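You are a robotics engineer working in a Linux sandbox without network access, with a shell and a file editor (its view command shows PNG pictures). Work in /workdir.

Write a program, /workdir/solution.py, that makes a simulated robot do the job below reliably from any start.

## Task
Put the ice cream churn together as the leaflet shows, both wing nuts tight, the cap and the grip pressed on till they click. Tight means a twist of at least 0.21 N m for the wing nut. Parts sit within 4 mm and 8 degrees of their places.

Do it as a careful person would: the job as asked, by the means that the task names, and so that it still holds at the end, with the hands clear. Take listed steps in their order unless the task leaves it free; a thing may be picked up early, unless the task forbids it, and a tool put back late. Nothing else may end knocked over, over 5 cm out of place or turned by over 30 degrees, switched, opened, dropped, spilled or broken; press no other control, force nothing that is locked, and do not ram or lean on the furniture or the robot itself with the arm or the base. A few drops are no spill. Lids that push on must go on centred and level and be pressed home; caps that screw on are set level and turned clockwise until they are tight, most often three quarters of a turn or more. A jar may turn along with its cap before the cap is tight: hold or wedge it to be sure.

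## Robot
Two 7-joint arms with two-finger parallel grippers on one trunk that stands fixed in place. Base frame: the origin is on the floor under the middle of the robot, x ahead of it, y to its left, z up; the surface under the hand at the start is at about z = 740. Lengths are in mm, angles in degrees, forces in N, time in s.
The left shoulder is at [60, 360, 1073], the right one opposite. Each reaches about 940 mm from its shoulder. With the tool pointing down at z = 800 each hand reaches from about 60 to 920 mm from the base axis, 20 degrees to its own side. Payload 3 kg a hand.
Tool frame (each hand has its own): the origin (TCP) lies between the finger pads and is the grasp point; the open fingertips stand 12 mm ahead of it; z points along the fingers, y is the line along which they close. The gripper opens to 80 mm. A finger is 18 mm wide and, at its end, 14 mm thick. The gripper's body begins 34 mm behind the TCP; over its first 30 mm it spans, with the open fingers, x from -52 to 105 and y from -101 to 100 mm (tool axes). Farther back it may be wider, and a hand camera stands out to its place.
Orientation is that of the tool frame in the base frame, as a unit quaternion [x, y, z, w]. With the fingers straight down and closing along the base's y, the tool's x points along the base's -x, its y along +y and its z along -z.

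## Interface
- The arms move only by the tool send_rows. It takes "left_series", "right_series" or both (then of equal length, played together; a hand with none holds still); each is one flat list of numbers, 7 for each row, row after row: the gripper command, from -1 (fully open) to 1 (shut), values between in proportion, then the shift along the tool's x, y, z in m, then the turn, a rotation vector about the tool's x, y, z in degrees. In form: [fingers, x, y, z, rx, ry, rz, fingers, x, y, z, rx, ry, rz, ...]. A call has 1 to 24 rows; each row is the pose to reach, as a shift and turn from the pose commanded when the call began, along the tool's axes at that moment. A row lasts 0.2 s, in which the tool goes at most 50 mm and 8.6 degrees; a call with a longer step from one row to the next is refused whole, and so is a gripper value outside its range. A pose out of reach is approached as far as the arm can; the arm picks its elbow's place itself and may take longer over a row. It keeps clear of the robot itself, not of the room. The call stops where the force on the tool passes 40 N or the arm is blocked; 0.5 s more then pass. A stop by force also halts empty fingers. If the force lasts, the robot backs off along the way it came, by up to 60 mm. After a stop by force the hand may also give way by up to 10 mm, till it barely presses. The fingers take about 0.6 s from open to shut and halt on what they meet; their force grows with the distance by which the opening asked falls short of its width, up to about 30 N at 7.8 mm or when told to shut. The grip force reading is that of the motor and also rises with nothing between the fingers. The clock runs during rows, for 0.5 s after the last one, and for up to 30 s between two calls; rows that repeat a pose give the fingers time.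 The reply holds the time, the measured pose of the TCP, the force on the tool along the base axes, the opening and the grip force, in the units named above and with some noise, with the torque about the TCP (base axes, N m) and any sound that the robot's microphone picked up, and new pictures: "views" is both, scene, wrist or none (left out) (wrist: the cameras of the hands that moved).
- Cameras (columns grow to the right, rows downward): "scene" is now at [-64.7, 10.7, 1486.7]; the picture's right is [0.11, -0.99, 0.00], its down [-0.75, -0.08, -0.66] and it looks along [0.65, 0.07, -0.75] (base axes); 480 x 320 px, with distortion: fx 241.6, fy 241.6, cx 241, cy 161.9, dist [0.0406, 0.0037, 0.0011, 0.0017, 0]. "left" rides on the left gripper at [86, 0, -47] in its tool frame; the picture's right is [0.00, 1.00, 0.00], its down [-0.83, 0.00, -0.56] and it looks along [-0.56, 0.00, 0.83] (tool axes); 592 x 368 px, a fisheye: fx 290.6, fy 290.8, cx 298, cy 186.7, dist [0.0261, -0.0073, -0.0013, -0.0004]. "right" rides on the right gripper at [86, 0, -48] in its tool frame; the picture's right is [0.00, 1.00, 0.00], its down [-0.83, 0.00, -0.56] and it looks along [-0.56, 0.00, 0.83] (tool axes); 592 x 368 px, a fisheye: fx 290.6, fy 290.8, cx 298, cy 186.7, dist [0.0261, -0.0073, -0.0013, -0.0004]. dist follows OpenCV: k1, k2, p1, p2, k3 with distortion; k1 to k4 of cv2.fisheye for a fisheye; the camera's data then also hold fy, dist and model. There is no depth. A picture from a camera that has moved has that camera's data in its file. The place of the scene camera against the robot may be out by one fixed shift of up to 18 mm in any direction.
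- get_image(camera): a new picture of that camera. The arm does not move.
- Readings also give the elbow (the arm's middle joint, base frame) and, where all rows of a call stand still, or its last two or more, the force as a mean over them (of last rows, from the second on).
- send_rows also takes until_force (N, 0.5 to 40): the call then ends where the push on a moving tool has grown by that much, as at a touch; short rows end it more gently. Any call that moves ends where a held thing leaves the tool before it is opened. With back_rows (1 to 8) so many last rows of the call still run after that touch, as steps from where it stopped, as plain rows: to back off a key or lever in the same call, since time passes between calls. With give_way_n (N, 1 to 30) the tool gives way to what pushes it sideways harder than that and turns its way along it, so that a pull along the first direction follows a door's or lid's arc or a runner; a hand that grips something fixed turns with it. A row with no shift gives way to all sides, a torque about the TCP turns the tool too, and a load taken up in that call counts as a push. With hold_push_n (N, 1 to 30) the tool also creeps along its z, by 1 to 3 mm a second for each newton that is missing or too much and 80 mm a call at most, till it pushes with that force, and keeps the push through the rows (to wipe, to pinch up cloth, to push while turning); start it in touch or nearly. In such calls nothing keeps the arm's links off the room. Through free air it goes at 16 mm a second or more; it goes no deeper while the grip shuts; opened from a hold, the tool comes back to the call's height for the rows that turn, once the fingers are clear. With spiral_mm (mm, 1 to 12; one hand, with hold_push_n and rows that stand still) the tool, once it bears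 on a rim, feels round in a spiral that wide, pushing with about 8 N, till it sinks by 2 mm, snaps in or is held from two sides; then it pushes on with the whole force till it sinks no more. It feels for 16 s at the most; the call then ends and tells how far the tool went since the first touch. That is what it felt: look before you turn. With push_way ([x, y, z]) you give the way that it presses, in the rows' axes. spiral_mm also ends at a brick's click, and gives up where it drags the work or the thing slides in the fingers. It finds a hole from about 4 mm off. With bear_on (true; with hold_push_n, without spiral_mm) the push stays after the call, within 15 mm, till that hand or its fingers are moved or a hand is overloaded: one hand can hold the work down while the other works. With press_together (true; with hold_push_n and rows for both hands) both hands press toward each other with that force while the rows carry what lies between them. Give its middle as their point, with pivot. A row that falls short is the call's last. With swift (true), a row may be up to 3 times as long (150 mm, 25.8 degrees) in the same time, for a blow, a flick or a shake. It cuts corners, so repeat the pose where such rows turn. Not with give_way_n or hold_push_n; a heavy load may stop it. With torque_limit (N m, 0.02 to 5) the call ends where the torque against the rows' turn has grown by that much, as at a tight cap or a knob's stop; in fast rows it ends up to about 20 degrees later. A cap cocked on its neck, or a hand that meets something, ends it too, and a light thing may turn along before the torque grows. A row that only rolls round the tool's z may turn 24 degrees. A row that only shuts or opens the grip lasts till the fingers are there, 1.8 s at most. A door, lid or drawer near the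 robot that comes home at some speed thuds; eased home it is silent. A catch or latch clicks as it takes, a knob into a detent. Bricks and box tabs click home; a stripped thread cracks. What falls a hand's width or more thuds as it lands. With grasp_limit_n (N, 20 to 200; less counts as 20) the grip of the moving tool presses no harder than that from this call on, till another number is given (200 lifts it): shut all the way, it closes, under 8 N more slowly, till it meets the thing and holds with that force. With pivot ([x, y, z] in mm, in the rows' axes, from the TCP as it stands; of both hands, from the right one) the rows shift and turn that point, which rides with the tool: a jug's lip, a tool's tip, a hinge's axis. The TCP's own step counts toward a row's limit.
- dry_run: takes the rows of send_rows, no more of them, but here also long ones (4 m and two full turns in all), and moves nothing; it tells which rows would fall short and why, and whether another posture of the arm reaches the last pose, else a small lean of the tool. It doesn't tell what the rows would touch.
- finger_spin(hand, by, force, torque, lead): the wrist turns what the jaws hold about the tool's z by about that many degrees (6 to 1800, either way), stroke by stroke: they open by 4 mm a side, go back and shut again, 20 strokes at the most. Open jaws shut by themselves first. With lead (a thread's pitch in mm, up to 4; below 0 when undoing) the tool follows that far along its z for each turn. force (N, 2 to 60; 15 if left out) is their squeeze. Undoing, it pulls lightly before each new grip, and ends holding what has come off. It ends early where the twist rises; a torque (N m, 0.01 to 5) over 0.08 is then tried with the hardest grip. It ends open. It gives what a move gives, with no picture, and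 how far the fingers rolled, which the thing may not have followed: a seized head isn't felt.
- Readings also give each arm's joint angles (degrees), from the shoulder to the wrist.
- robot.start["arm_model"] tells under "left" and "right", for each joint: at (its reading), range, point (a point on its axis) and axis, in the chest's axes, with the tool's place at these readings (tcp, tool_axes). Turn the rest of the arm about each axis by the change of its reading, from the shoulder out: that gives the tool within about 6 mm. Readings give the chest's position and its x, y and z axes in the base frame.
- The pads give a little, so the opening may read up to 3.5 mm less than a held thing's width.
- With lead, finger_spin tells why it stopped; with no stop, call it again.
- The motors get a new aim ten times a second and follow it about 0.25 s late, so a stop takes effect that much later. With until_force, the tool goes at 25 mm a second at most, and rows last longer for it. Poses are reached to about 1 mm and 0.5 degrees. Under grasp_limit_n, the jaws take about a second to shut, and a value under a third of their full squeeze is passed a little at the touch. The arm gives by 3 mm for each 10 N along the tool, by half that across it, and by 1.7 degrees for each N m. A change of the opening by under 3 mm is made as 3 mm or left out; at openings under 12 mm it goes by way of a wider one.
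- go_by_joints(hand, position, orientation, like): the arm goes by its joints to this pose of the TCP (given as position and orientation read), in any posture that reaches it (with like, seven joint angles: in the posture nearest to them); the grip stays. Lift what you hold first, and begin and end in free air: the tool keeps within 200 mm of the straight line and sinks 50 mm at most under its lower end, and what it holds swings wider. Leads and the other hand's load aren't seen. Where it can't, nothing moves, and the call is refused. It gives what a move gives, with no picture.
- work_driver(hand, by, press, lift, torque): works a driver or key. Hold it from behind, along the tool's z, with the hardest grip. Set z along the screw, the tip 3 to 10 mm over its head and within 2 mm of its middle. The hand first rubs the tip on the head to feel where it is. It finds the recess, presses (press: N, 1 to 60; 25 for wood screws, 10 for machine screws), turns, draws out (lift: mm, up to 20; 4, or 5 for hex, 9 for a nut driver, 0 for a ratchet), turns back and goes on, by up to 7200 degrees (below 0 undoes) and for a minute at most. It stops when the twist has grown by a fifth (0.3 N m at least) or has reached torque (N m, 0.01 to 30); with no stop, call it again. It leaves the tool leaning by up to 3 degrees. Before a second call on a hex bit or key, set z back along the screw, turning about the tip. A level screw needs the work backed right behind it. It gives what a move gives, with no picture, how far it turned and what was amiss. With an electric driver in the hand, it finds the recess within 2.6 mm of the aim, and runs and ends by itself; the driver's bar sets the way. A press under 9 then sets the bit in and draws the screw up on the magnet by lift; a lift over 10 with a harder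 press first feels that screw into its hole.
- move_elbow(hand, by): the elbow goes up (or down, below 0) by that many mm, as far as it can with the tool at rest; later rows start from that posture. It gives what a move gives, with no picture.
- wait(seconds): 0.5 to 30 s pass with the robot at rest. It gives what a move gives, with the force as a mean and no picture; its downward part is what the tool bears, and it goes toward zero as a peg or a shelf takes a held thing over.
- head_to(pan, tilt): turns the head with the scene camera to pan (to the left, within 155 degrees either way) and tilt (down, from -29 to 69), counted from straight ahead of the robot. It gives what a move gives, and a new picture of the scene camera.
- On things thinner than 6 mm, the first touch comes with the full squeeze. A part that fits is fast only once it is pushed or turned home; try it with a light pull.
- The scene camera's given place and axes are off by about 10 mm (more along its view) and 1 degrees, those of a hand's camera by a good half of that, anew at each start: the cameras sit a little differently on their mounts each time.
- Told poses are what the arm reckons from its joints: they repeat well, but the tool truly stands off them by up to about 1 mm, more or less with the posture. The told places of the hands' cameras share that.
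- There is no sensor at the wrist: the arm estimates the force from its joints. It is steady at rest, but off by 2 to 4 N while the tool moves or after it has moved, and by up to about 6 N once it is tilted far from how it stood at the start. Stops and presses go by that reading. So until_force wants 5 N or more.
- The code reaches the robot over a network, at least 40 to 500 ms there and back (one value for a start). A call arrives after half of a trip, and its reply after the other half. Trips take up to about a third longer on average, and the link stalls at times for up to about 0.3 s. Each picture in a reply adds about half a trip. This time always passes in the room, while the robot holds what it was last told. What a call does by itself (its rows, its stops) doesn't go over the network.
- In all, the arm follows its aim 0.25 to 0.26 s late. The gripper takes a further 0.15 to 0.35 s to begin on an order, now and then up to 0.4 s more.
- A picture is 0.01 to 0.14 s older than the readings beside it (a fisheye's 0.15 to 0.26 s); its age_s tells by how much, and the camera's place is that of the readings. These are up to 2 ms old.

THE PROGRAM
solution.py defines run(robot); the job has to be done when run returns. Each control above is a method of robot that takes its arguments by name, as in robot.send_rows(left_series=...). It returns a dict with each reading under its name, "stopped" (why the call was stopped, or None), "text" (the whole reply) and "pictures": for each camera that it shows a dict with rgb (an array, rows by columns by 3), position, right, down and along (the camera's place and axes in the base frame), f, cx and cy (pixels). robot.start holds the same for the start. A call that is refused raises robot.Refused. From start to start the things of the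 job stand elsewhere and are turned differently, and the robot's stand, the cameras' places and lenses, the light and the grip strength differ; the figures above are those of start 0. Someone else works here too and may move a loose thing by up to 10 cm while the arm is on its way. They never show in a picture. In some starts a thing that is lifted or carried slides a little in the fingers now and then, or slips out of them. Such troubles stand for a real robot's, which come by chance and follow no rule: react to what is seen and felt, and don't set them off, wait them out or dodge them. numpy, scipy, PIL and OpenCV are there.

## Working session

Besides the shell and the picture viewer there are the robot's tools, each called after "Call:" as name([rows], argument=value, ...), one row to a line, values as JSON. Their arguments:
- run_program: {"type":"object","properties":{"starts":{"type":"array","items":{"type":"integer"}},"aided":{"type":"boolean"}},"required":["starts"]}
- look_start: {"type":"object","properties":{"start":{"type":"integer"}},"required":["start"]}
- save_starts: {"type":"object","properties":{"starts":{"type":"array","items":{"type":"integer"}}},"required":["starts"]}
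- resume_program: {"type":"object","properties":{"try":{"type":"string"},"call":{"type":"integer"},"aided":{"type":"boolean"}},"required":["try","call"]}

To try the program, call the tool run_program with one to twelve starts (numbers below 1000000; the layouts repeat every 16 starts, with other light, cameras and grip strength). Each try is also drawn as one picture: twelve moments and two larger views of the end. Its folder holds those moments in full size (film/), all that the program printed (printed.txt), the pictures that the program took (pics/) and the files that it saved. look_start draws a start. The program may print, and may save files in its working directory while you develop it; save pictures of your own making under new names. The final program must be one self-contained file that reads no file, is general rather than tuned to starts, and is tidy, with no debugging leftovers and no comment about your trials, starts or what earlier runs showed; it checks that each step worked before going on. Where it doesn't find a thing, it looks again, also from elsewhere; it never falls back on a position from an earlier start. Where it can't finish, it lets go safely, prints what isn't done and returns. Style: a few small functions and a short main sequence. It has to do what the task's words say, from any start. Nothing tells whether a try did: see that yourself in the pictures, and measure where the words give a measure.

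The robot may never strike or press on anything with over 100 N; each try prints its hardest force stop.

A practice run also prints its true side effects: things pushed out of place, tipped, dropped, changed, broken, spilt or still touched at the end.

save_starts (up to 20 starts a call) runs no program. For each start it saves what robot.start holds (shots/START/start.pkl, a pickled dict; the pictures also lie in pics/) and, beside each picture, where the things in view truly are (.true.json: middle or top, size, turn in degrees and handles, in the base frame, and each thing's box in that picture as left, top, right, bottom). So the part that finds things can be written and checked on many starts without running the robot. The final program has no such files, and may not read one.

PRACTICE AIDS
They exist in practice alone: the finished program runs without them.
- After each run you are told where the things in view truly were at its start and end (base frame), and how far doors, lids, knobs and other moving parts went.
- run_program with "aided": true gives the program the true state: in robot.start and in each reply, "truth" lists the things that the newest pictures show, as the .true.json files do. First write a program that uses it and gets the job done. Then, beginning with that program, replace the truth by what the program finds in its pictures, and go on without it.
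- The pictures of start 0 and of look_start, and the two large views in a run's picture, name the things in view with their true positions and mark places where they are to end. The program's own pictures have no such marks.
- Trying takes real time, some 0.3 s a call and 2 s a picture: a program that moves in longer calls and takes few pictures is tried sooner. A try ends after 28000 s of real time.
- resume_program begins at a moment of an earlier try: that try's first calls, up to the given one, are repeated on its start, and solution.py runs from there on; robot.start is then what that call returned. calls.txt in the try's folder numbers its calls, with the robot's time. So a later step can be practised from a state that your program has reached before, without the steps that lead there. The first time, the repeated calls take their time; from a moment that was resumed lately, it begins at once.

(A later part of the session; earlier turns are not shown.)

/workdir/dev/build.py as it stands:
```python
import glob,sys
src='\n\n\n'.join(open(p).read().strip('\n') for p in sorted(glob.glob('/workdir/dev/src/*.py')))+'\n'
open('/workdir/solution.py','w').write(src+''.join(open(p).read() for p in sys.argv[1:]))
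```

Call:
run_program(starts=[12,106,4,9])

```text
start 12: the program ran to its end; ended at 392 s after 140 calls; force stops 0; side effects: none; picture: runs/060_start12/film.png
truly, at the start (base frame, mm): churn tub middle [671.0, 53.0, 822.0], turned -92.0 degrees; cream can middle [718.0, 271.0, 792.0], turned -116.0 degrees; churn dasher middle [714.0, 408.0, 824.0], turned 169.0 degrees; can lid middle [472.0, 338.0, 752.0], turned 79.0 degrees; churn yoke middle [817.0, -258.0, 746.0], turned -147.0 degrees; bearing bush middle [573.0, 245.0, 750.0], turned 95.0 degrees; churn crank middle [451.0, -120.0, 759.0], turned -13.0 degrees; wing nut middle [421.0, -49.0, 746.0], turned 9.0 degrees; wing nut middle [711.0, -107.0, 746.0], turned -39.0 degrees; shaft cap middle [594.0, -322.0, 748.0], turned -60.0 degrees; crank grip middle [545.0, -129.0, 752.0], turned 8.0 degrees
truly, at the end (base frame, mm): churn tub middle [671.0, 53.0, 822.0], turned -92.0 degrees; cream can middle [720.0, 259.0, 792.0], turned -178.0 degrees; churn dasher middle [714.0, 408.0, 824.0], turned 169.0 degrees; can lid middle [472.0, 338.0, 752.0], turned 79.0 degrees; churn yoke middle [817.0, -258.0, 746.0], turned -147.0 degrees; bearing bush middle [573.0, 245.0, 750.0], turned 95.0 degrees; churn crank middle [451.0, -120.0, 759.0], turned -13.0 degrees; wing nut middle [421.0, -49.0, 746.0], turned 9.0 degrees; wing nut middle [711.0, -107.0, 746.0], turned -39.0 degrees; shaft cap middle [594.0, -322.0, 748.0], turned -60.0 degrees; crank grip middle [545.0, -129.0, 752.0], turned 8.0 degrees

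start 106: the program ran to its end; ended at 295 s after 114 calls; force stops 0; side effects: none; picture: runs/060_start106/film.png
truly, at the start (base frame, mm): churn tub middle [619.0, 113.0, 822.0], turned -81.0 degrees; cream can middle [779.0, 7.0, 792.0], turned 100.0 degrees; churn dasher middle [769.0, 345.0, 824.0], turned 71.0 degrees; can lid middle [456.0, 266.0, 752.0], turned 85.0 degrees; churn yoke middle [456.0, -108.0, 746.0], turned 95.0 degrees; bearing bush middle [800.0, 170.0, 750.0], turned 42.0 degrees; churn crank middle [463.0, 69.0, 759.0], turned -7.0 degrees; wing nut middle [671.0, -199.0, 746.0], turned 69.0 degrees; wing nut middle [558.0, -84.0, 746.0], turned -94.0 degrees; crank grip middle [810.0, -158.0, 752.0], turned 119.0 degrees
truly, at the end (base frame, mm): churn tub middle [619.0, 113.0, 822.0], turned -81.0 degrees; cream can middle [657.0, -296.0, 780.0], turned 2.0 degrees; churn dasher middle [769.0, 345.0, 824.0], turned 71.0 degrees; can lid middle [456.0, 266.0, 752.0], turned 85.0 degrees; churn yoke middle [456.0, -108.0, 746.0], turned 95.0 degrees; bearing bush middle [800.0, 170.0, 750.0], turned 42.0 degrees; churn crank middle [463.0, 69.0, 759.0], turned -7.0 degrees; wing nut middle [671.0, -199.0, 746.0], turned 69.0 degrees; wing nut middle [558.0, -84.0, 746.0], turned -94.0 degrees; shaft cap middle [747.0, 145.0, 748.0], turned 47.0 degrees; crank grip middle [810.0, -158.0, 752.0], turned 119.0 degrees

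start 4: the program ran to its end; ended at 301 s after 111 calls; force stops 0; side effects: none; picture: runs/060_start4/film.png
truly, at the start (base frame, mm): churn tub middle [560.0, 18.0, 822.0], turned -115.0 degrees; cream can middle [923.0, 301.0, 792.0], turned 103.0 degrees; churn dasher middle [805.0, 345.0, 824.0], turned 84.0 degrees; can lid middle [587.0, 355.0, 752.0], turned -158.0 degrees; churn yoke middle [554.0, -264.0, 746.0], turned 88.0 degrees; bearing bush middle [708.0, 205.0, 750.0], turned 32.0 degrees; churn crank middle [746.0, 110.0, 759.0], turned 113.0 degrees; wing nut middle [771.0, -367.0, 746.0], turned -66.0 degrees; wing nut middle [609.0, -365.0, 746.0], turned -89.0 degrees; shaft cap middle [672.0, -223.0, 748.0], turned -47.0 degrees; crank grip middle [849.0, -73.0, 752.0], turned -108.0 degrees
truly, at the end (base frame, mm): churn tub middle [560.0, 18.0, 822.0], turned -115.0 degrees; cream can middle [889.0, 198.0, 780.0], turned 161.0 degrees; churn dasher middle [805.0, 345.0, 824.0], turned 84.0 degrees; can lid middle [587.0, 355.0, 752.0], turned -158.0 degrees; churn yoke middle [554.0, -264.0, 746.0], turned 88.0 degrees; bearing bush middle [708.0, 205.0, 750.0], turned 32.0 degrees; churn crank middle [746.0, 110.0, 759.0], turned 113.0 degrees; wing nut middle [771.0, -367.0, 746.0], turned -66.0 degrees; wing nut middle [609.0, -365.0, 746.0], turned -89.0 degrees; shaft cap middle [672.0, -223.0, 748.0], turned -47.0 degrees; crank grip middle [849.0, -73.0, 752.0], turned -108.0 degrees

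start 9: the program ran to its end; ended at 463 s after 176 calls; force stops 0; side effects: none; picture: runs/060_start9/film.png
truly, at the start (base frame, mm): churn tub middle [650.0, 118.0, 822.0], turned 174.0 degrees; cream can middle [802.0, 343.0, 792.0], turned 148.0 degrees; churn dasher middle [749.0, 546.0, 824.0], turned 98.0 degrees; can lid middle [493.0, 422.0, 752.0], turned 53.0 degrees; churn yoke middle [457.0, -1.0, 746.0], turned 109.0 degrees; bearing bush middle [849.0, 134.0, 750.0], turned -8.0 degrees; churn crank middle [699.0, -128.0, 759.0], turned -20.0 degrees; wing nut middle [747.0, -40.0, 746.0], turned 147.0 degrees; wing nut middle [840.0, 0.0, 746.0], turned 84.0 degrees; shaft cap middle [776.0, -223.0, 748.0], turned -24.0 degrees; crank grip middle [604.0, -215.0, 752.0], turned -100.0 degrees
truly, at the end (base frame, mm): churn tub middle [650.0, 118.0, 822.0], turned 174.0 degrees; cream can middle [767.0, 333.0, 792.0], turned 74.0 degrees; churn dasher middle [749.0, 546.0, 824.0], turned 98.0 degrees; can lid middle [493.0, 422.0, 752.0], turned 53.0 degrees; churn yoke middle [457.0, -1.0, 746.0], turned 109.0 degrees; bearing bush middle [849.0, 134.0, 750.0], turned -8.0 degrees; churn crank middle [699.0, -128.0, 759.0], turned -20.0 degrees; wing nut middle [747.0, -40.0, 746.0], turned 147.0 degrees; wing nut middle [840.0, 0.0, 746.0], turned 84.0 degrees; shaft cap middle [776.0, -223.0, 748.0], turned -24.0 degrees; crank grip middle [604.0, -215.0, 752.0], turned -100.0 degrees
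```

```bash
cd /workdir/runs; for s in 12 106 4 9; do echo "== $s"; grep -E "TUMBLED|RECOVERED|plan|find_again can -> False|FAILED" 060_start$s/log.txt | cut -c1-170; done
```

```text
== 12
183 #59 v21 TUMBLED can <600.7 435.2 780.6 y-149.9 l90.0> [0. 1. 0.]
183 #59 v21 plan can <600.7 435.2 780.6 y-149.9 l90.0> (Tr(left yp[-90.  15.] w3 goal<648.0 -201.9 746.9 y0.0 l10.0>) c158 False)
197 #62 v21 approach FAILED the left hand did not arrive (stopped in row 4 (left hand): the arm was blocked; the commanded pose is now the measured one)
197 #62 v21 take FAILED the left hand did not arrive (stopped in row 4 (left hand): the arm was blocked; the commanded pose is now the measured one)
197 #62 v21 NOT RECOVERED Failed('the left hand did not arrive (stopped in row 4 (left hand): the arm was blocked; the commanded pose is now the measured one)')
344 #119 v38 TUMBLED can <719.9 259.6 740.5 y-3.3 l0.0> [0. 0. 1.]
344 #119 v38 plan can <719.9 259.6 740.5 y-3.3 l0.0> (Tr(left yp[-47.  -0.] w3 goal<671.3 54.0 754.0 y-31.8 l0.0>) c4 True)
369 #129 v42 RECOVERED can <720.1 260.7 754.4 y-3.4 l0.3> 4.60
== 106
157 #59 v21 TUMBLED can <719.6 -409.4 778.7 y-179.9 l90.0> [-0.  1. -0.]
157 #59 v21 plan can <719.6 -409.4 778.7 y-179.9 l90.0> (Tr(right yp[90. 45.] w80 goal<744.0 -28.0 740.0 y180.0 l0.0>) c209 False)
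191 #74 v25 plan can <744.0 -28.0 740.0 y180.0 l0.0> (Tr(right yp[54.  0.] w3 goal<619.3 112.0 754.0 y-171.0 l0.0>) c2 True)
208 #83 v29 RECOVERED can <744.3 -27.9 754.8 y-180.0 l0.3> 3.40
260 #98 v33 set_down FAILED the can slipped out of the fingers
260 #98 v33 NOT RECOVERED Slipped('the can slipped out of the fingers')
== 4
239 #83 v30 set_down FAILED the can slipped out of the fingers
239 #83 v30 NOT RECOVERED Slipped('the can slipped out of the fingers')
270 #96 v34 NOT RECOVERED ValueError('high <= 0')
== 9
146 #47 v16 set_down FAILED the left hand did not arrive (None)
146 #47 v16 NOT RECOVERED Failed('the left hand did not arrive (None)')
197 #67 v22 find_again can -> False <605.9 446.5 779.9 y-88.8 l90.0>
266 #97 v32 find_again can -> False <697.1 418.8 738.9 y150.0 l0.0>
287 #106 v36 TUMBLED can <696.3 419.4 844.9 y-1.2 l180.0> [ 0. -0. -1.]
287 #106 v36 plan can <696.3 419.4 844.9 y-1.2 l180.0> (Tr(left yp[-60. -45.] w80 goal<659.4 422.3 805.8 y26.0 l105.0>) c366 False)
348 #122 v40 plan can <659.4 422.3 805.8 y26.0 l105.0> (Tr(left yp[-90.  40.] w3 goal<672.0 332.0 740.0 y-165.0 l0.0>) c181 False)
360 #126 v41 find_again can -> False <673.3 426.5 779.5 y32.8 l90.0>
360 #126 v41 plan can <673.3 426.5 779.5 y32.8 l90.0> (Tr(left yp[-90.  25.] w3 goal<672.0 332.0 740.0 y-164.6 l0.0>) c160 False)
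393 #142 v46 plan can <672.0 332.0 740.0 y-164.6 l0.0> (Tr(left yp[-51.   0.] w3 goal<650.1 117.9 754.0 y173.7 l0.0>) c17 True)
419 #154 v51 find_again can -> False <671.5 333.1 740.6 y4.3 l0.0>
419 #154 v51 plan can <671.5 333.1 740.6 y4.3 l0.0> (Tr(left yp[-66.  -0.] w3 goal<650.1 117.9 754.0 y-6.3 l0.0>) c18 True)
442 #164 v55 RECOVERED can <674.3 332.2 755.7 y4.3 l0.4> 3.60
```

```bash
cd /workdir/runs && grep -n -B6 -A4 "approach FAILED" 060_start12/log.txt | cut -c1-260; sed -n '58,64p' 060_start12/calls.txt | cut -c1-250; grep -B6 "set_down FAILED" 060_start9/log.txt | cut -c1-330; cat ../dev/src/b_arm.py
```

```text
9-153 #48 v17 set_down left -> None
10-183 #59 v21 find -> None
11-183 #59 v21 TUMBLED can <600.7 435.2 780.6 y-149.9 l90.0> [0. 1. 0.]
12-183 #59 v21 plan can <600.7 435.2 780.6 y-149.9 l90.0> (Tr(left yp[-90.  15.] w3 goal<648.0 -201.9 746.9 y0.0 l10.0>) c158 False)
13-195 #62 v21    PRESS _send2 stops so far: 1
14-195 #62 v21    > send_rows in row 4 (left hand): the arm was blocked the left wrist leant on something, up to 19 N F [-0.9  2.2  1.1] z 966.90
15:197 #62 v21 approach FAILED the left hand did not arrive (stopped in row 4 (left hand): the arm was blocked; the commanded pose is now the measured one)
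16-197 #62 v21 take FAILED the left hand did not arrive (stopped in row 4 (left hand): the arm was blocked; the commanded pose is now the measured one)
17-197 #62 v21 NOT RECOVERED Failed('the left hand did not arrive (stopped in row 4 (left hand): the arm was blocked; the commanded pose is now the measured one)')
18-222 #71 v25 find -> None
19-236 #75 v26 find_again can -> True <599.3 433.6 779.3 y-150.0 l90.0>
58 181.6 s send_rows
59 182.7 s send_rows
60 189.0 s send_rows
61 195.2 s send_rows
62 196.8 s send_rows
63 202.7 s send_rows
64 203.8 s send_rows
71 #30 v13 find -> None
71 #30 v13 CHECKPOINT survey real 86
112 #34 v14 find_again can -> True <803.2 343.7 740.1 y-0.1 l0.0>
119 #38 v16 approach can -> True <803.2 343.6 740.4 y-0.1 l0.0>
121 #39 v16 shut 79.60
122 #40 v16 take can -> True w 79.60
146 #47 v16 set_down FAILED the left hand did not arrive (None)
# ---------------------------------------------------------------- the arms

class Chain:
    """The joints of one arm."""

    def __init__(self, start, side):
        model = start["arm_model"][side]
        chest = np.array(start["chest position"])
        self.at = np.array(model["at"])
        self.low, self.high = np.array(model["range"]).T
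        self.points = np.array(model["point"]) + chest
        self.axes = np.array([a / np.linalg.norm(a) for a in np.array(model["axis"])])
        self.tool = np.eye(4)
        self.tool[:3, :3] = Rotation.from_matrix(np.array(model["tool_axes"]).T).as_matrix()
        self.tool[:3, 3] = np.array(model["tcp"]) + chest
        self.shoulder = self.points[0]
        self.sign = 1 if side == "left" else -1

    def forward(self, q):
        """The tool's pose, and each joint's point and axis."""
        R, t = np.eye(3), np.zeros(3)
        points, axes = np.empty((7, 3)), np.empty((7, 3))
        for i, angle in enumerate(np.radians(q - self.at)):
            points[i], axes[i] = R @ self.points[i] + t, R @ self.axes[i]
            R = R @ cv2.Rodrigues(self.axes[i] * angle)[0]
            t = points[i] - R @ self.points[i]
        T = np.eye(4)
        T[:3, :3], T[:3, 3] = R, t
        return T @ self.tool, points, axes

    def twist(self, T):
        """The tool's yaw against the arm's plane, counted the way the last joint can get there."""
        yaw = self.sign * (yaw_pitch(T)[0] - bearing(T[:3, 3] - self.shoulder))
        return wrap(yaw + 45) - 45

    def yaw(self, T):
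        """The tool's yaw, counted in the same way."""
        return self.sign * self.twist(T) + bearing(T[:3, 3] - self.shoulder)

    def solve(self, T):
        """Joint angles with the elbow up for a tool pose, or None."""
        azimuth = bearing(T[:3, 3] - self.shoulder)
        q = np.array([-self.sign * azimuth, 25, 0, 110, 0, 45, self.twist(T)])
        middle, half = (self.high + self.low) / 2, (self.high - self.low) / 2
        for _ in range(30):
            now, points, axes = self.forward(q)
            error = np.r_[(T[:3, 3] - now[:3, 3]) / 300, cv2.Rodrigues(T[:3, :3] @ now[:3, :3].T)[0].ravel()]
            size = np.linalg.norm(error)
            if size < 0.003:
                return q
            J = np.r_[np.cross(axes, now[:3, 3] - points).T / 300, axes.T]
            ease = np.maximum(1 - ((q - middle) / half) ** 6, 0.02) * [1, 1, 0.3, 1, 1, 1, 1]
            step = ease * (J.T @ np.linalg.solve((J * ease) @ J.T + 1e-3 * np.eye(6), error * min(1, 0.4 / size)))
            q = np.clip(q + np.degrees(step), self.low, self.high)
        return None

    def slack(self, q):
        """How many degrees the posture keeps from a joint's end, a stretched elbow and a stretched wrist."""
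        return float(min((q - self.low).min(), (self.high - q).min(), q[3] - 30, q[5] - 14))

    def balls(self, q):
        """Centres of balls, 52 mm in radius, that cover the wrist and the forearm."""
        T, points, axes = self.forward(q)
        fore = points[4] + np.linspace(0, 0.7, 5)[:, None] * (points[3] - points[4])
        sides = np.array([[75], [50]]) * axes[5]
        return np.r_[fore, fore[:2] + sides, fore[:2] - sides, apply(T, [[0, 0, -165], [0, 0, -230]])]


class Hand:
    """One arm with its gripper and camera.

    mount is how far the camera truly sits off its told place. load is the part in the fingers, grasp its
    measured pose in the tool frame and planned the one that was aimed at. jaws is the opening asked for.
    """

    def __init__(self, robot, side):
        self.robot, self.side = robot, side
        self.chain = Chain(robot.start, side)
        self.mount, self.table_tint = np.zeros(6), None
        self.load, self.grasp, self.planned, self.held_width = None, None, None, 0.0
        self.clicks = 0
        self.read(robot.start)
        self.jaws = float(np.clip(self.width, 0, WIDE))

    def read(self, reply):
        """Takes in the readings of a reply, and notices if the held part is gone."""
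        self.reply = reply
        self.pose = np.eye(4)
        self.pose[:3, :3] = Rotation.from_quat(reply[self.side + "_orientation"]).as_matrix()
        self.pose[:3, 3] = reply[self.side + "_position"]
        self.force = np.array(reply[self.side + "_contact_force"], float)
        self.width = reply[self.side + "_grip_width"]
        self.joints = np.array(reply[self.side + "_joint angles"], float)
        self.torque = np.array(reply[self.side + "_torque"], float)
        for line in reply["text"].splitlines():
            if line.startswith("heard"):
                self.clicks += line.count("snap") + line.count("click") - line.count("pop")
        if self.load and ("left the tool" in (reply["stopped"] or "") or self.width < max(self.held_width - 6, 1)):
            part, self.load = self.load, None
            part.lose()
            raise Slipped(f"the {part.name} slipped out of the fingers")
        if self.load:
            self.load.pose = self.pose @ self.grasp

    def call(self, control, **arguments):
        """Works one of the robot's controls. Returns why it stopped, or None."""
        try:
            self.read(getattr(self.robot, control)(**arguments))
        except self.robot.Refused as refusal:
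            raise Failed(f"the {self.side} arm refused a move: {refusal}") from None
        return self.reply["stopped"]

    def hold(self, part, grasp):
        """Notes what is in the fingers, and its pose in the tool frame."""
        self.load, self.grasp, self.held_width = part, grasp, self.width
        if part:
            part.pose = self.pose @ grasp

    def send(self, poses, **options):
        """One call with a row for each pose. Returns why it stopped, or None."""
        steps = [inverse(self.pose) @ T for T in poses]
        rows = [float(v) for step in steps for v in (1 - self.jaws / 40, *step[:3, 3] / 1000, *turn_of(step))]
        return self.call("send_rows", **{self.side + "_series": rows}, **options)

    def follow(self, waypoints, step=40.0, angle=7.5, **options):
        """Goes through the waypoints in straight lines. Returns why it stopped, or None."""
        for _ in range(15):
            rows = []
            for A, B in zip([self.pose] + waypoints[:-1], waypoints):
                shift, rotation = B[:3, 3] - A[:3, 3], turn_of(inverse(A) @ B)
                n = math.ceil(max(np.linalg.norm(shift) / step, np.linalg.norm(rotation) / angle, 0.1) - 0.01)
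                rows += [pose(*(shift * k / n)) @ A @ turn(rotation * k / n) for k in range(1, n + 1)]
            count = min(24, int(170 / angle))
            stopped, waypoints = self.send(rows[:count], **options), rows[count:]
            if stopped or not waypoints:
                return stopped
        return "the arm keeps falling short"

    def move(self, T, **options):
        return self.follow([T], **options)

    def unwind(self, T):
        """Goes to a pose by the joints, into the plain posture with the elbow up."""
        self.call("go_by_joints", hand=self.side, position=T[:3, 3].tolist(), like=self.chain.solve(T).tolist(),
                  orientation=Rotation.from_matrix(T[:3, :3]).as_quat().tolist())

    def lift_elbow(self):
        """Brings the elbow, which sinks aside as the tool turns, back up to where the plans have it."""
        q = self.chain.solve(self.pose)
        lack = 0 if q is None else self.chain.forward(q)[1][3, 2] - self.reply[self.side + "_elbow"][2]
        if lack > 7:
            self.call("move_elbow", hand=self.side, by=float(lack - 2))

    def open(self, width=WIDE):
        self.jaws = width
        self.send([self.pose])

    def shut(self):
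        self.open(0.0)

    def look(self):
        """A picture taken at rest."""
        self.send([self.pose], views="wrist")
        return View(self.reply["pictures"][self.side], self)
```

```bash
cd /workdir/dev && cp -r src src_v7 && python3 lint.py; cat mk.sh; ls; wc -l src/*
```

```text
long fit 28
2072 lines []
#!/bin/bash
cd /workdir/dev; python3 build.py z_log.py z_tr.py "$@"; cd /tmp; python3 -c "import sys; sys.path.insert(0,'/workdir'); import solution"
build.py
dv.py
e1.py
e10.py
e11.py
e12.py
e13.py
e14.py
e15.py
e16.py
e17.py
e18.py
e19.py
e2.py
e20.py
e21.py
e22.py
e23.py
e24.py
e25.py
e26.py
e27.py
e28.py
e3.py
e4.py
e5.py
e6.py
e7.py
e8.py
e9.py
e_base.py
e_p.py
e_tr.py
e_x.py
e_x2.py
ed.py
lib0.py
lint.py
lying70.npy
m_parts.py
m_tub.py
mk.sh
mounts.pkl
par.sh
rep.py
src
src_v1
src_v2
src_v3
src_v4
src_v5
src_v6
src_v7
sv.py
t1.py
t_b.py
t_bright.py
t_cal.py
t_cal2.py
t_can.py
t_can2.py
t_can3.py
t_crank.py
t_d.py
t_d2.py
t_d3.py
t_ends.py
t_find.py
t_glare.py
t_host.py
t_hov.py
t_hov2.py
t_hue.py
t_ik.py
t_l1.py
t_label.py
t_lc.py
t_lc2.py
t_lc3.py
t_ld.py
t_lying.py
t_map.py
t_mc.py
t_miss.py
t_nut.py
t_ov.py
t_par.py
t_plan.py
t_rank.py
t_ref.py
t_ring.py
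t_slide.py
t_top.py
t_tum.py
t_x.py
tidy1.py
view.py
vis0.py
z_log.py
z_tr.py
  128 src/a_geometry.py
  166 src/b_arm.py
  208 src/c_shapes.py
  233 src/d_vision.py
  131 src/e_find.py
  223 src/f_bench.py
  202 src/g_plan.py
   89 src/h_look.py
  147 src/i_handle.py
  158 src/j_job.py
  162 src/k_fasten.py
   72 src/k_room.py
  149 src/l_main.py
 2068 total
```

```bash
cd /workdir/dev && cat src/a_geometry.py src/b_arm.py
```

```text
"""Puts the ice cream churn together as its leaflet shows.

Each part is found with the hand cameras, measured by fitting a model of its edges, measured again
in the fingers, and lowered onto a seat that was measured with the same camera.
Lengths are in mm, angles in degrees, forces in N. A pose is a 4 x 4 matrix.
"""
import collections
import contextlib
import functools
import heapq
import itertools
import math

import cv2
import numpy as np
from scipy.ndimage import maximum_filter1d
from scipy.spatial.distance import cdist
from scipy.spatial.transform import Rotation

TABLE = 740.0
WIDE = 80.0
UP = np.array([0.0, 0.0, 1.0])
ANY_YAW = range(0, 360, 30)


class Failed(Exception):
    """A step did not work."""


class Slipped(Failed):
    """A part slid in the fingers or fell out of them."""


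# ---------------------------------------------------------------- poses

def pose(x=0.0, y=0.0, z=0.0, yaw=0.0):
    """An upright pose."""
    c, s = math.cos(math.radians(yaw)), math.sin(math.radians(yaw))
    return np.array([[c, -s, 0, x], [s, c, 0, y], [0, 0, 1, z], [0, 0, 0, 1.0]])


def turn(vector):
    """A rotation about the origin, from a rotation vector in degrees."""
    T = np.eye(4)
    T[:3, :3] = cv2.Rodrigues(np.radians(np.asarray(vector, float)))[0]
    return T


def about(point, T):
    """The motion T with its rotation taken about a point."""
    return pose(*point) @ T @ pose(*-np.asarray(point))


def turn_of(T):
    """A pose's rotation vector in degrees."""
    return Rotation.from_matrix(T[:3, :3]).as_rotvec(degrees=True)


def inverse(T):
    out = np.eye(4)
    out[:3, :3] = T[:3, :3].T
    out[:3, 3] = -T[:3, :3].T @ T[:3, 3]
    return out


def apply(T, points):
    return np.asarray(points, float) @ T[:3, :3].T + T[:3, 3]


def raised(T, dz):
    return pose(z=dz) @ T


def tool_at(x, y, z, yaw=0.0, pitch=0.0, roll=0.0):
    """The tool pointing down. At yaw 0 its camera is on the robot's side; pitch lowers it, roll lowers a finger."""
    return pose(x, y, z, yaw) @ turn([roll, 0, 0]) @ turn([0, 180 - pitch, 0])


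def yaw_pitch(T):
    """The yaw and pitch of a tool pose."""
    yaw = math.degrees(math.atan2(-T[0, 1], T[1, 1]))
    return yaw, math.degrees(math.atan2(T[:3, 2] @ heading(yaw), -T[2, 2]))


def heading(yaw):
    """The level unit vector at a yaw."""
    return pose(yaw=yaw)[:3, 0]


def bearing(v):
    """The yaw of a vector."""
    return math.degrees(math.atan2(v[1], v[0]))


def yaw_of(T):
    """The yaw of a pose's x axis."""
    return bearing(T[:3, 0])


def wrap(angle, period=360.0):
    return (angle + period / 2) % period - period / 2


def lean(T):
    """The angle between a pose's z and the vertical."""
    return math.degrees(math.acos(np.clip(T[2, 2], -1, 1)))


def level(T):
    """A pose set upright."""
    return pose(*T[:3, 3], yaw_of(T))


def apart(A, B):
    """The horizontal distance between two poses."""
    return float(np.hypot(*(A[:2, 3] - B[:2, 3])))


def alike(A, B, distance=15, angle=20):
    """Whether two poses differ by less than this."""
    return apart(A, B) < distance and np.trace(A[:3, :3].T @ B[:3, :3]) > 1 + 2 * math.cos(math.radians(angle))


def tipped(tilt, yaw=0.0):
    """An upright thing turned about its z, and then tipped over about the x axis."""
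    return turn([tilt, 0, 0]) @ pose(yaw=yaw)


# ---------------------------------------------------------------- the arms

class Chain:
    """The joints of one arm."""

    def __init__(self, start, side):
        model = start["arm_model"][side]
        chest = np.array(start["chest position"])
        self.at = np.array(model["at"])
        self.low, self.high = np.array(model["range"]).T
        self.points = np.array(model["point"]) + chest
        self.axes = np.array([a / np.linalg.norm(a) for a in np.array(model["axis"])])
        self.tool = np.eye(4)
        self.tool[:3, :3] = Rotation.from_matrix(np.array(model["tool_axes"]).T).as_matrix()
        self.tool[:3, 3] = np.array(model["tcp"]) + chest
        self.shoulder = self.points[0]
        self.sign = 1 if side == "left" else -1

    def forward(self, q):
        """The tool's pose, and each joint's point and axis."""
        R, t = np.eye(3), np.zeros(3)
        points, axes = np.empty((7, 3)), np.empty((7, 3))
        for i, angle in enumerate(np.radians(q - self.at)):
            points[i], axes[i] = R @ self.points[i] + t, R @ self.axes[i]
            R = R @ cv2.Rodrigues(self.axes[i] * angle)[0]
            t = points[i] - R @ self.points[i]
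        T = np.eye(4)
        T[:3, :3], T[:3, 3] = R, t
        return T @ self.tool, points, axes

    def twist(self, T):
        """The tool's yaw against the arm's plane, counted the way the last joint can get there."""
        yaw = self.sign * (yaw_pitch(T)[0] - bearing(T[:3, 3] - self.shoulder))
        return wrap(yaw + 45) - 45

    def yaw(self, T):
        """The tool's yaw, counted in the same way."""
        return self.sign * self.twist(T) + bearing(T[:3, 3] - self.shoulder)

    def solve(self, T):
        """Joint angles with the elbow up for a tool pose, or None."""
        azimuth = bearing(T[:3, 3] - self.shoulder)
        q = np.array([-self.sign * azimuth, 25, 0, 110, 0, 45, self.twist(T)])
        middle, half = (self.high + self.low) / 2, (self.high - self.low) / 2
        for _ in range(30):
            now, points, axes = self.forward(q)
            error = np.r_[(T[:3, 3] - now[:3, 3]) / 300, cv2.Rodrigues(T[:3, :3] @ now[:3, :3].T)[0].ravel()]
            size = np.linalg.norm(error)
            if size < 0.003:
                return q
            J = np.r_[np.cross(axes, now[:3, 3] - points).T / 300, axes.T]
            ease = np.maximum(1 - ((q - middle) / half) ** 6, 0.02) * [1, 1, 0.3, 1, 1, 1, 1]
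            step = ease * (J.T @ np.linalg.solve((J * ease) @ J.T + 1e-3 * np.eye(6), error * min(1, 0.4 / size)))
            q = np.clip(q + np.degrees(step), self.low, self.high)
        return None

    def slack(self, q):
        """How many degrees the posture keeps from a joint's end, a stretched elbow and a stretched wrist."""
        return float(min((q - self.low).min(), (self.high - q).min(), q[3] - 30, q[5] - 14))

    def balls(self, q):
        """Centres of balls, 52 mm in radius, that cover the wrist and the forearm."""
        T, points, axes = self.forward(q)
        fore = points[4] + np.linspace(0, 0.7, 5)[:, None] * (points[3] - points[4])
        sides = np.array([[75], [50]]) * axes[5]
        return np.r_[fore, fore[:2] + sides, fore[:2] - sides, apply(T, [[0, 0, -165], [0, 0, -230]])]


class Hand:
    """One arm with its gripper and camera.

    mount is how far the camera truly sits off its told place. load is the part in the fingers, grasp its
    measured pose in the tool frame and planned the one that was aimed at. jaws is the opening asked for.
    """

    def __init__(self, robot, side):
        self.robot, self.side = robot, side
        self.chain = Chain(robot.start, side)
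        self.mount, self.table_tint = np.zeros(6), None
        self.load, self.grasp, self.planned, self.held_width = None, None, None, 0.0
        self.clicks = 0
        self.read(robot.start)
        self.jaws = float(np.clip(self.width, 0, WIDE))

    def read(self, reply):
        """Takes in the readings of a reply, and notices if the held part is gone."""
        self.reply = reply
        self.pose = np.eye(4)
        self.pose[:3, :3] = Rotation.from_quat(reply[self.side + "_orientation"]).as_matrix()
        self.pose[:3, 3] = reply[self.side + "_position"]
        self.force = np.array(reply[self.side + "_contact_force"], float)
        self.width = reply[self.side + "_grip_width"]
        self.joints = np.array(reply[self.side + "_joint angles"], float)
        self.torque = np.array(reply[self.side + "_torque"], float)
        for line in reply["text"].splitlines():
            if line.startswith("heard"):
                self.clicks += line.count("snap") + line.count("click") - line.count("pop")
        if self.load and ("left the tool" in (reply["stopped"] or "") or self.width < max(self.held_width - 6, 1)):
            part, self.load = self.load, None
            part.lose()
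            raise Slipped(f"the {part.name} slipped out of the fingers")
        if self.load:
            self.load.pose = self.pose @ self.grasp

    def call(self, control, **arguments):
        """Works one of the robot's controls. Returns why it stopped, or None."""
        try:
            self.read(getattr(self.robot, control)(**arguments))
        except self.robot.Refused as refusal:
            raise Failed(f"the {self.side} arm refused a move: {refusal}") from None
        return self.reply["stopped"]

    def hold(self, part, grasp):
        """Notes what is in the fingers, and its pose in the tool frame."""
        self.load, self.grasp, self.held_width = part, grasp, self.width
        if part:
            part.pose = self.pose @ grasp

    def send(self, poses, **options):
        """One call with a row for each pose. Returns why it stopped, or None."""
        steps = [inverse(self.pose) @ T for T in poses]
        rows = [float(v) for step in steps for v in (1 - self.jaws / 40, *step[:3, 3] / 1000, *turn_of(step))]
        return self.call("send_rows", **{self.side + "_series": rows}, **options)

    def follow(self, waypoints, step=40.0, angle=7.5, **options):
        """Goes through the waypoints in straight lines. Returns why it stopped, or None."""
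        for _ in range(15):
            rows = []
            for A, B in zip([self.pose] + waypoints[:-1], waypoints):
                shift, rotation = B[:3, 3] - A[:3, 3], turn_of(inverse(A) @ B)
                n = math.ceil(max(np.linalg.norm(shift) / step, np.linalg.norm(rotation) / angle, 0.1) - 0.01)
                rows += [pose(*(shift * k / n)) @ A @ turn(rotation * k / n) for k in range(1, n + 1)]
            count = min(24, int(170 / angle))
            stopped, waypoints = self.send(rows[:count], **options), rows[count:]
            if stopped or not waypoints:
                return stopped
        return "the arm keeps falling short"

    def move(self, T, **options):
        return self.follow([T], **options)

    def unwind(self, T):
        """Goes to a pose by the joints, into the plain posture with the elbow up."""
        self.call("go_by_joints", hand=self.side, position=T[:3, 3].tolist(), like=self.chain.solve(T).tolist(),
                  orientation=Rotation.from_matrix(T[:3, :3]).as_quat().tolist())

    def lift_elbow(self):
        """Brings the elbow, which sinks aside as the tool turns, back up to where the plans have it."""
        q = self.chain.solve(self.pose)
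        lack = 0 if q is None else self.chain.forward(q)[1][3, 2] - self.reply[self.side + "_elbow"][2]
        if lack > 7:
            self.call("move_elbow", hand=self.side, by=float(lack - 2))

    def open(self, width=WIDE):
        self.jaws = width
        self.send([self.pose])

    def shut(self):
        self.open(0.0)

    def look(self):
        """A picture taken at rest."""
        self.send([self.pose], views="wrist")
        return View(self.reply["pictures"][self.side], self)
```

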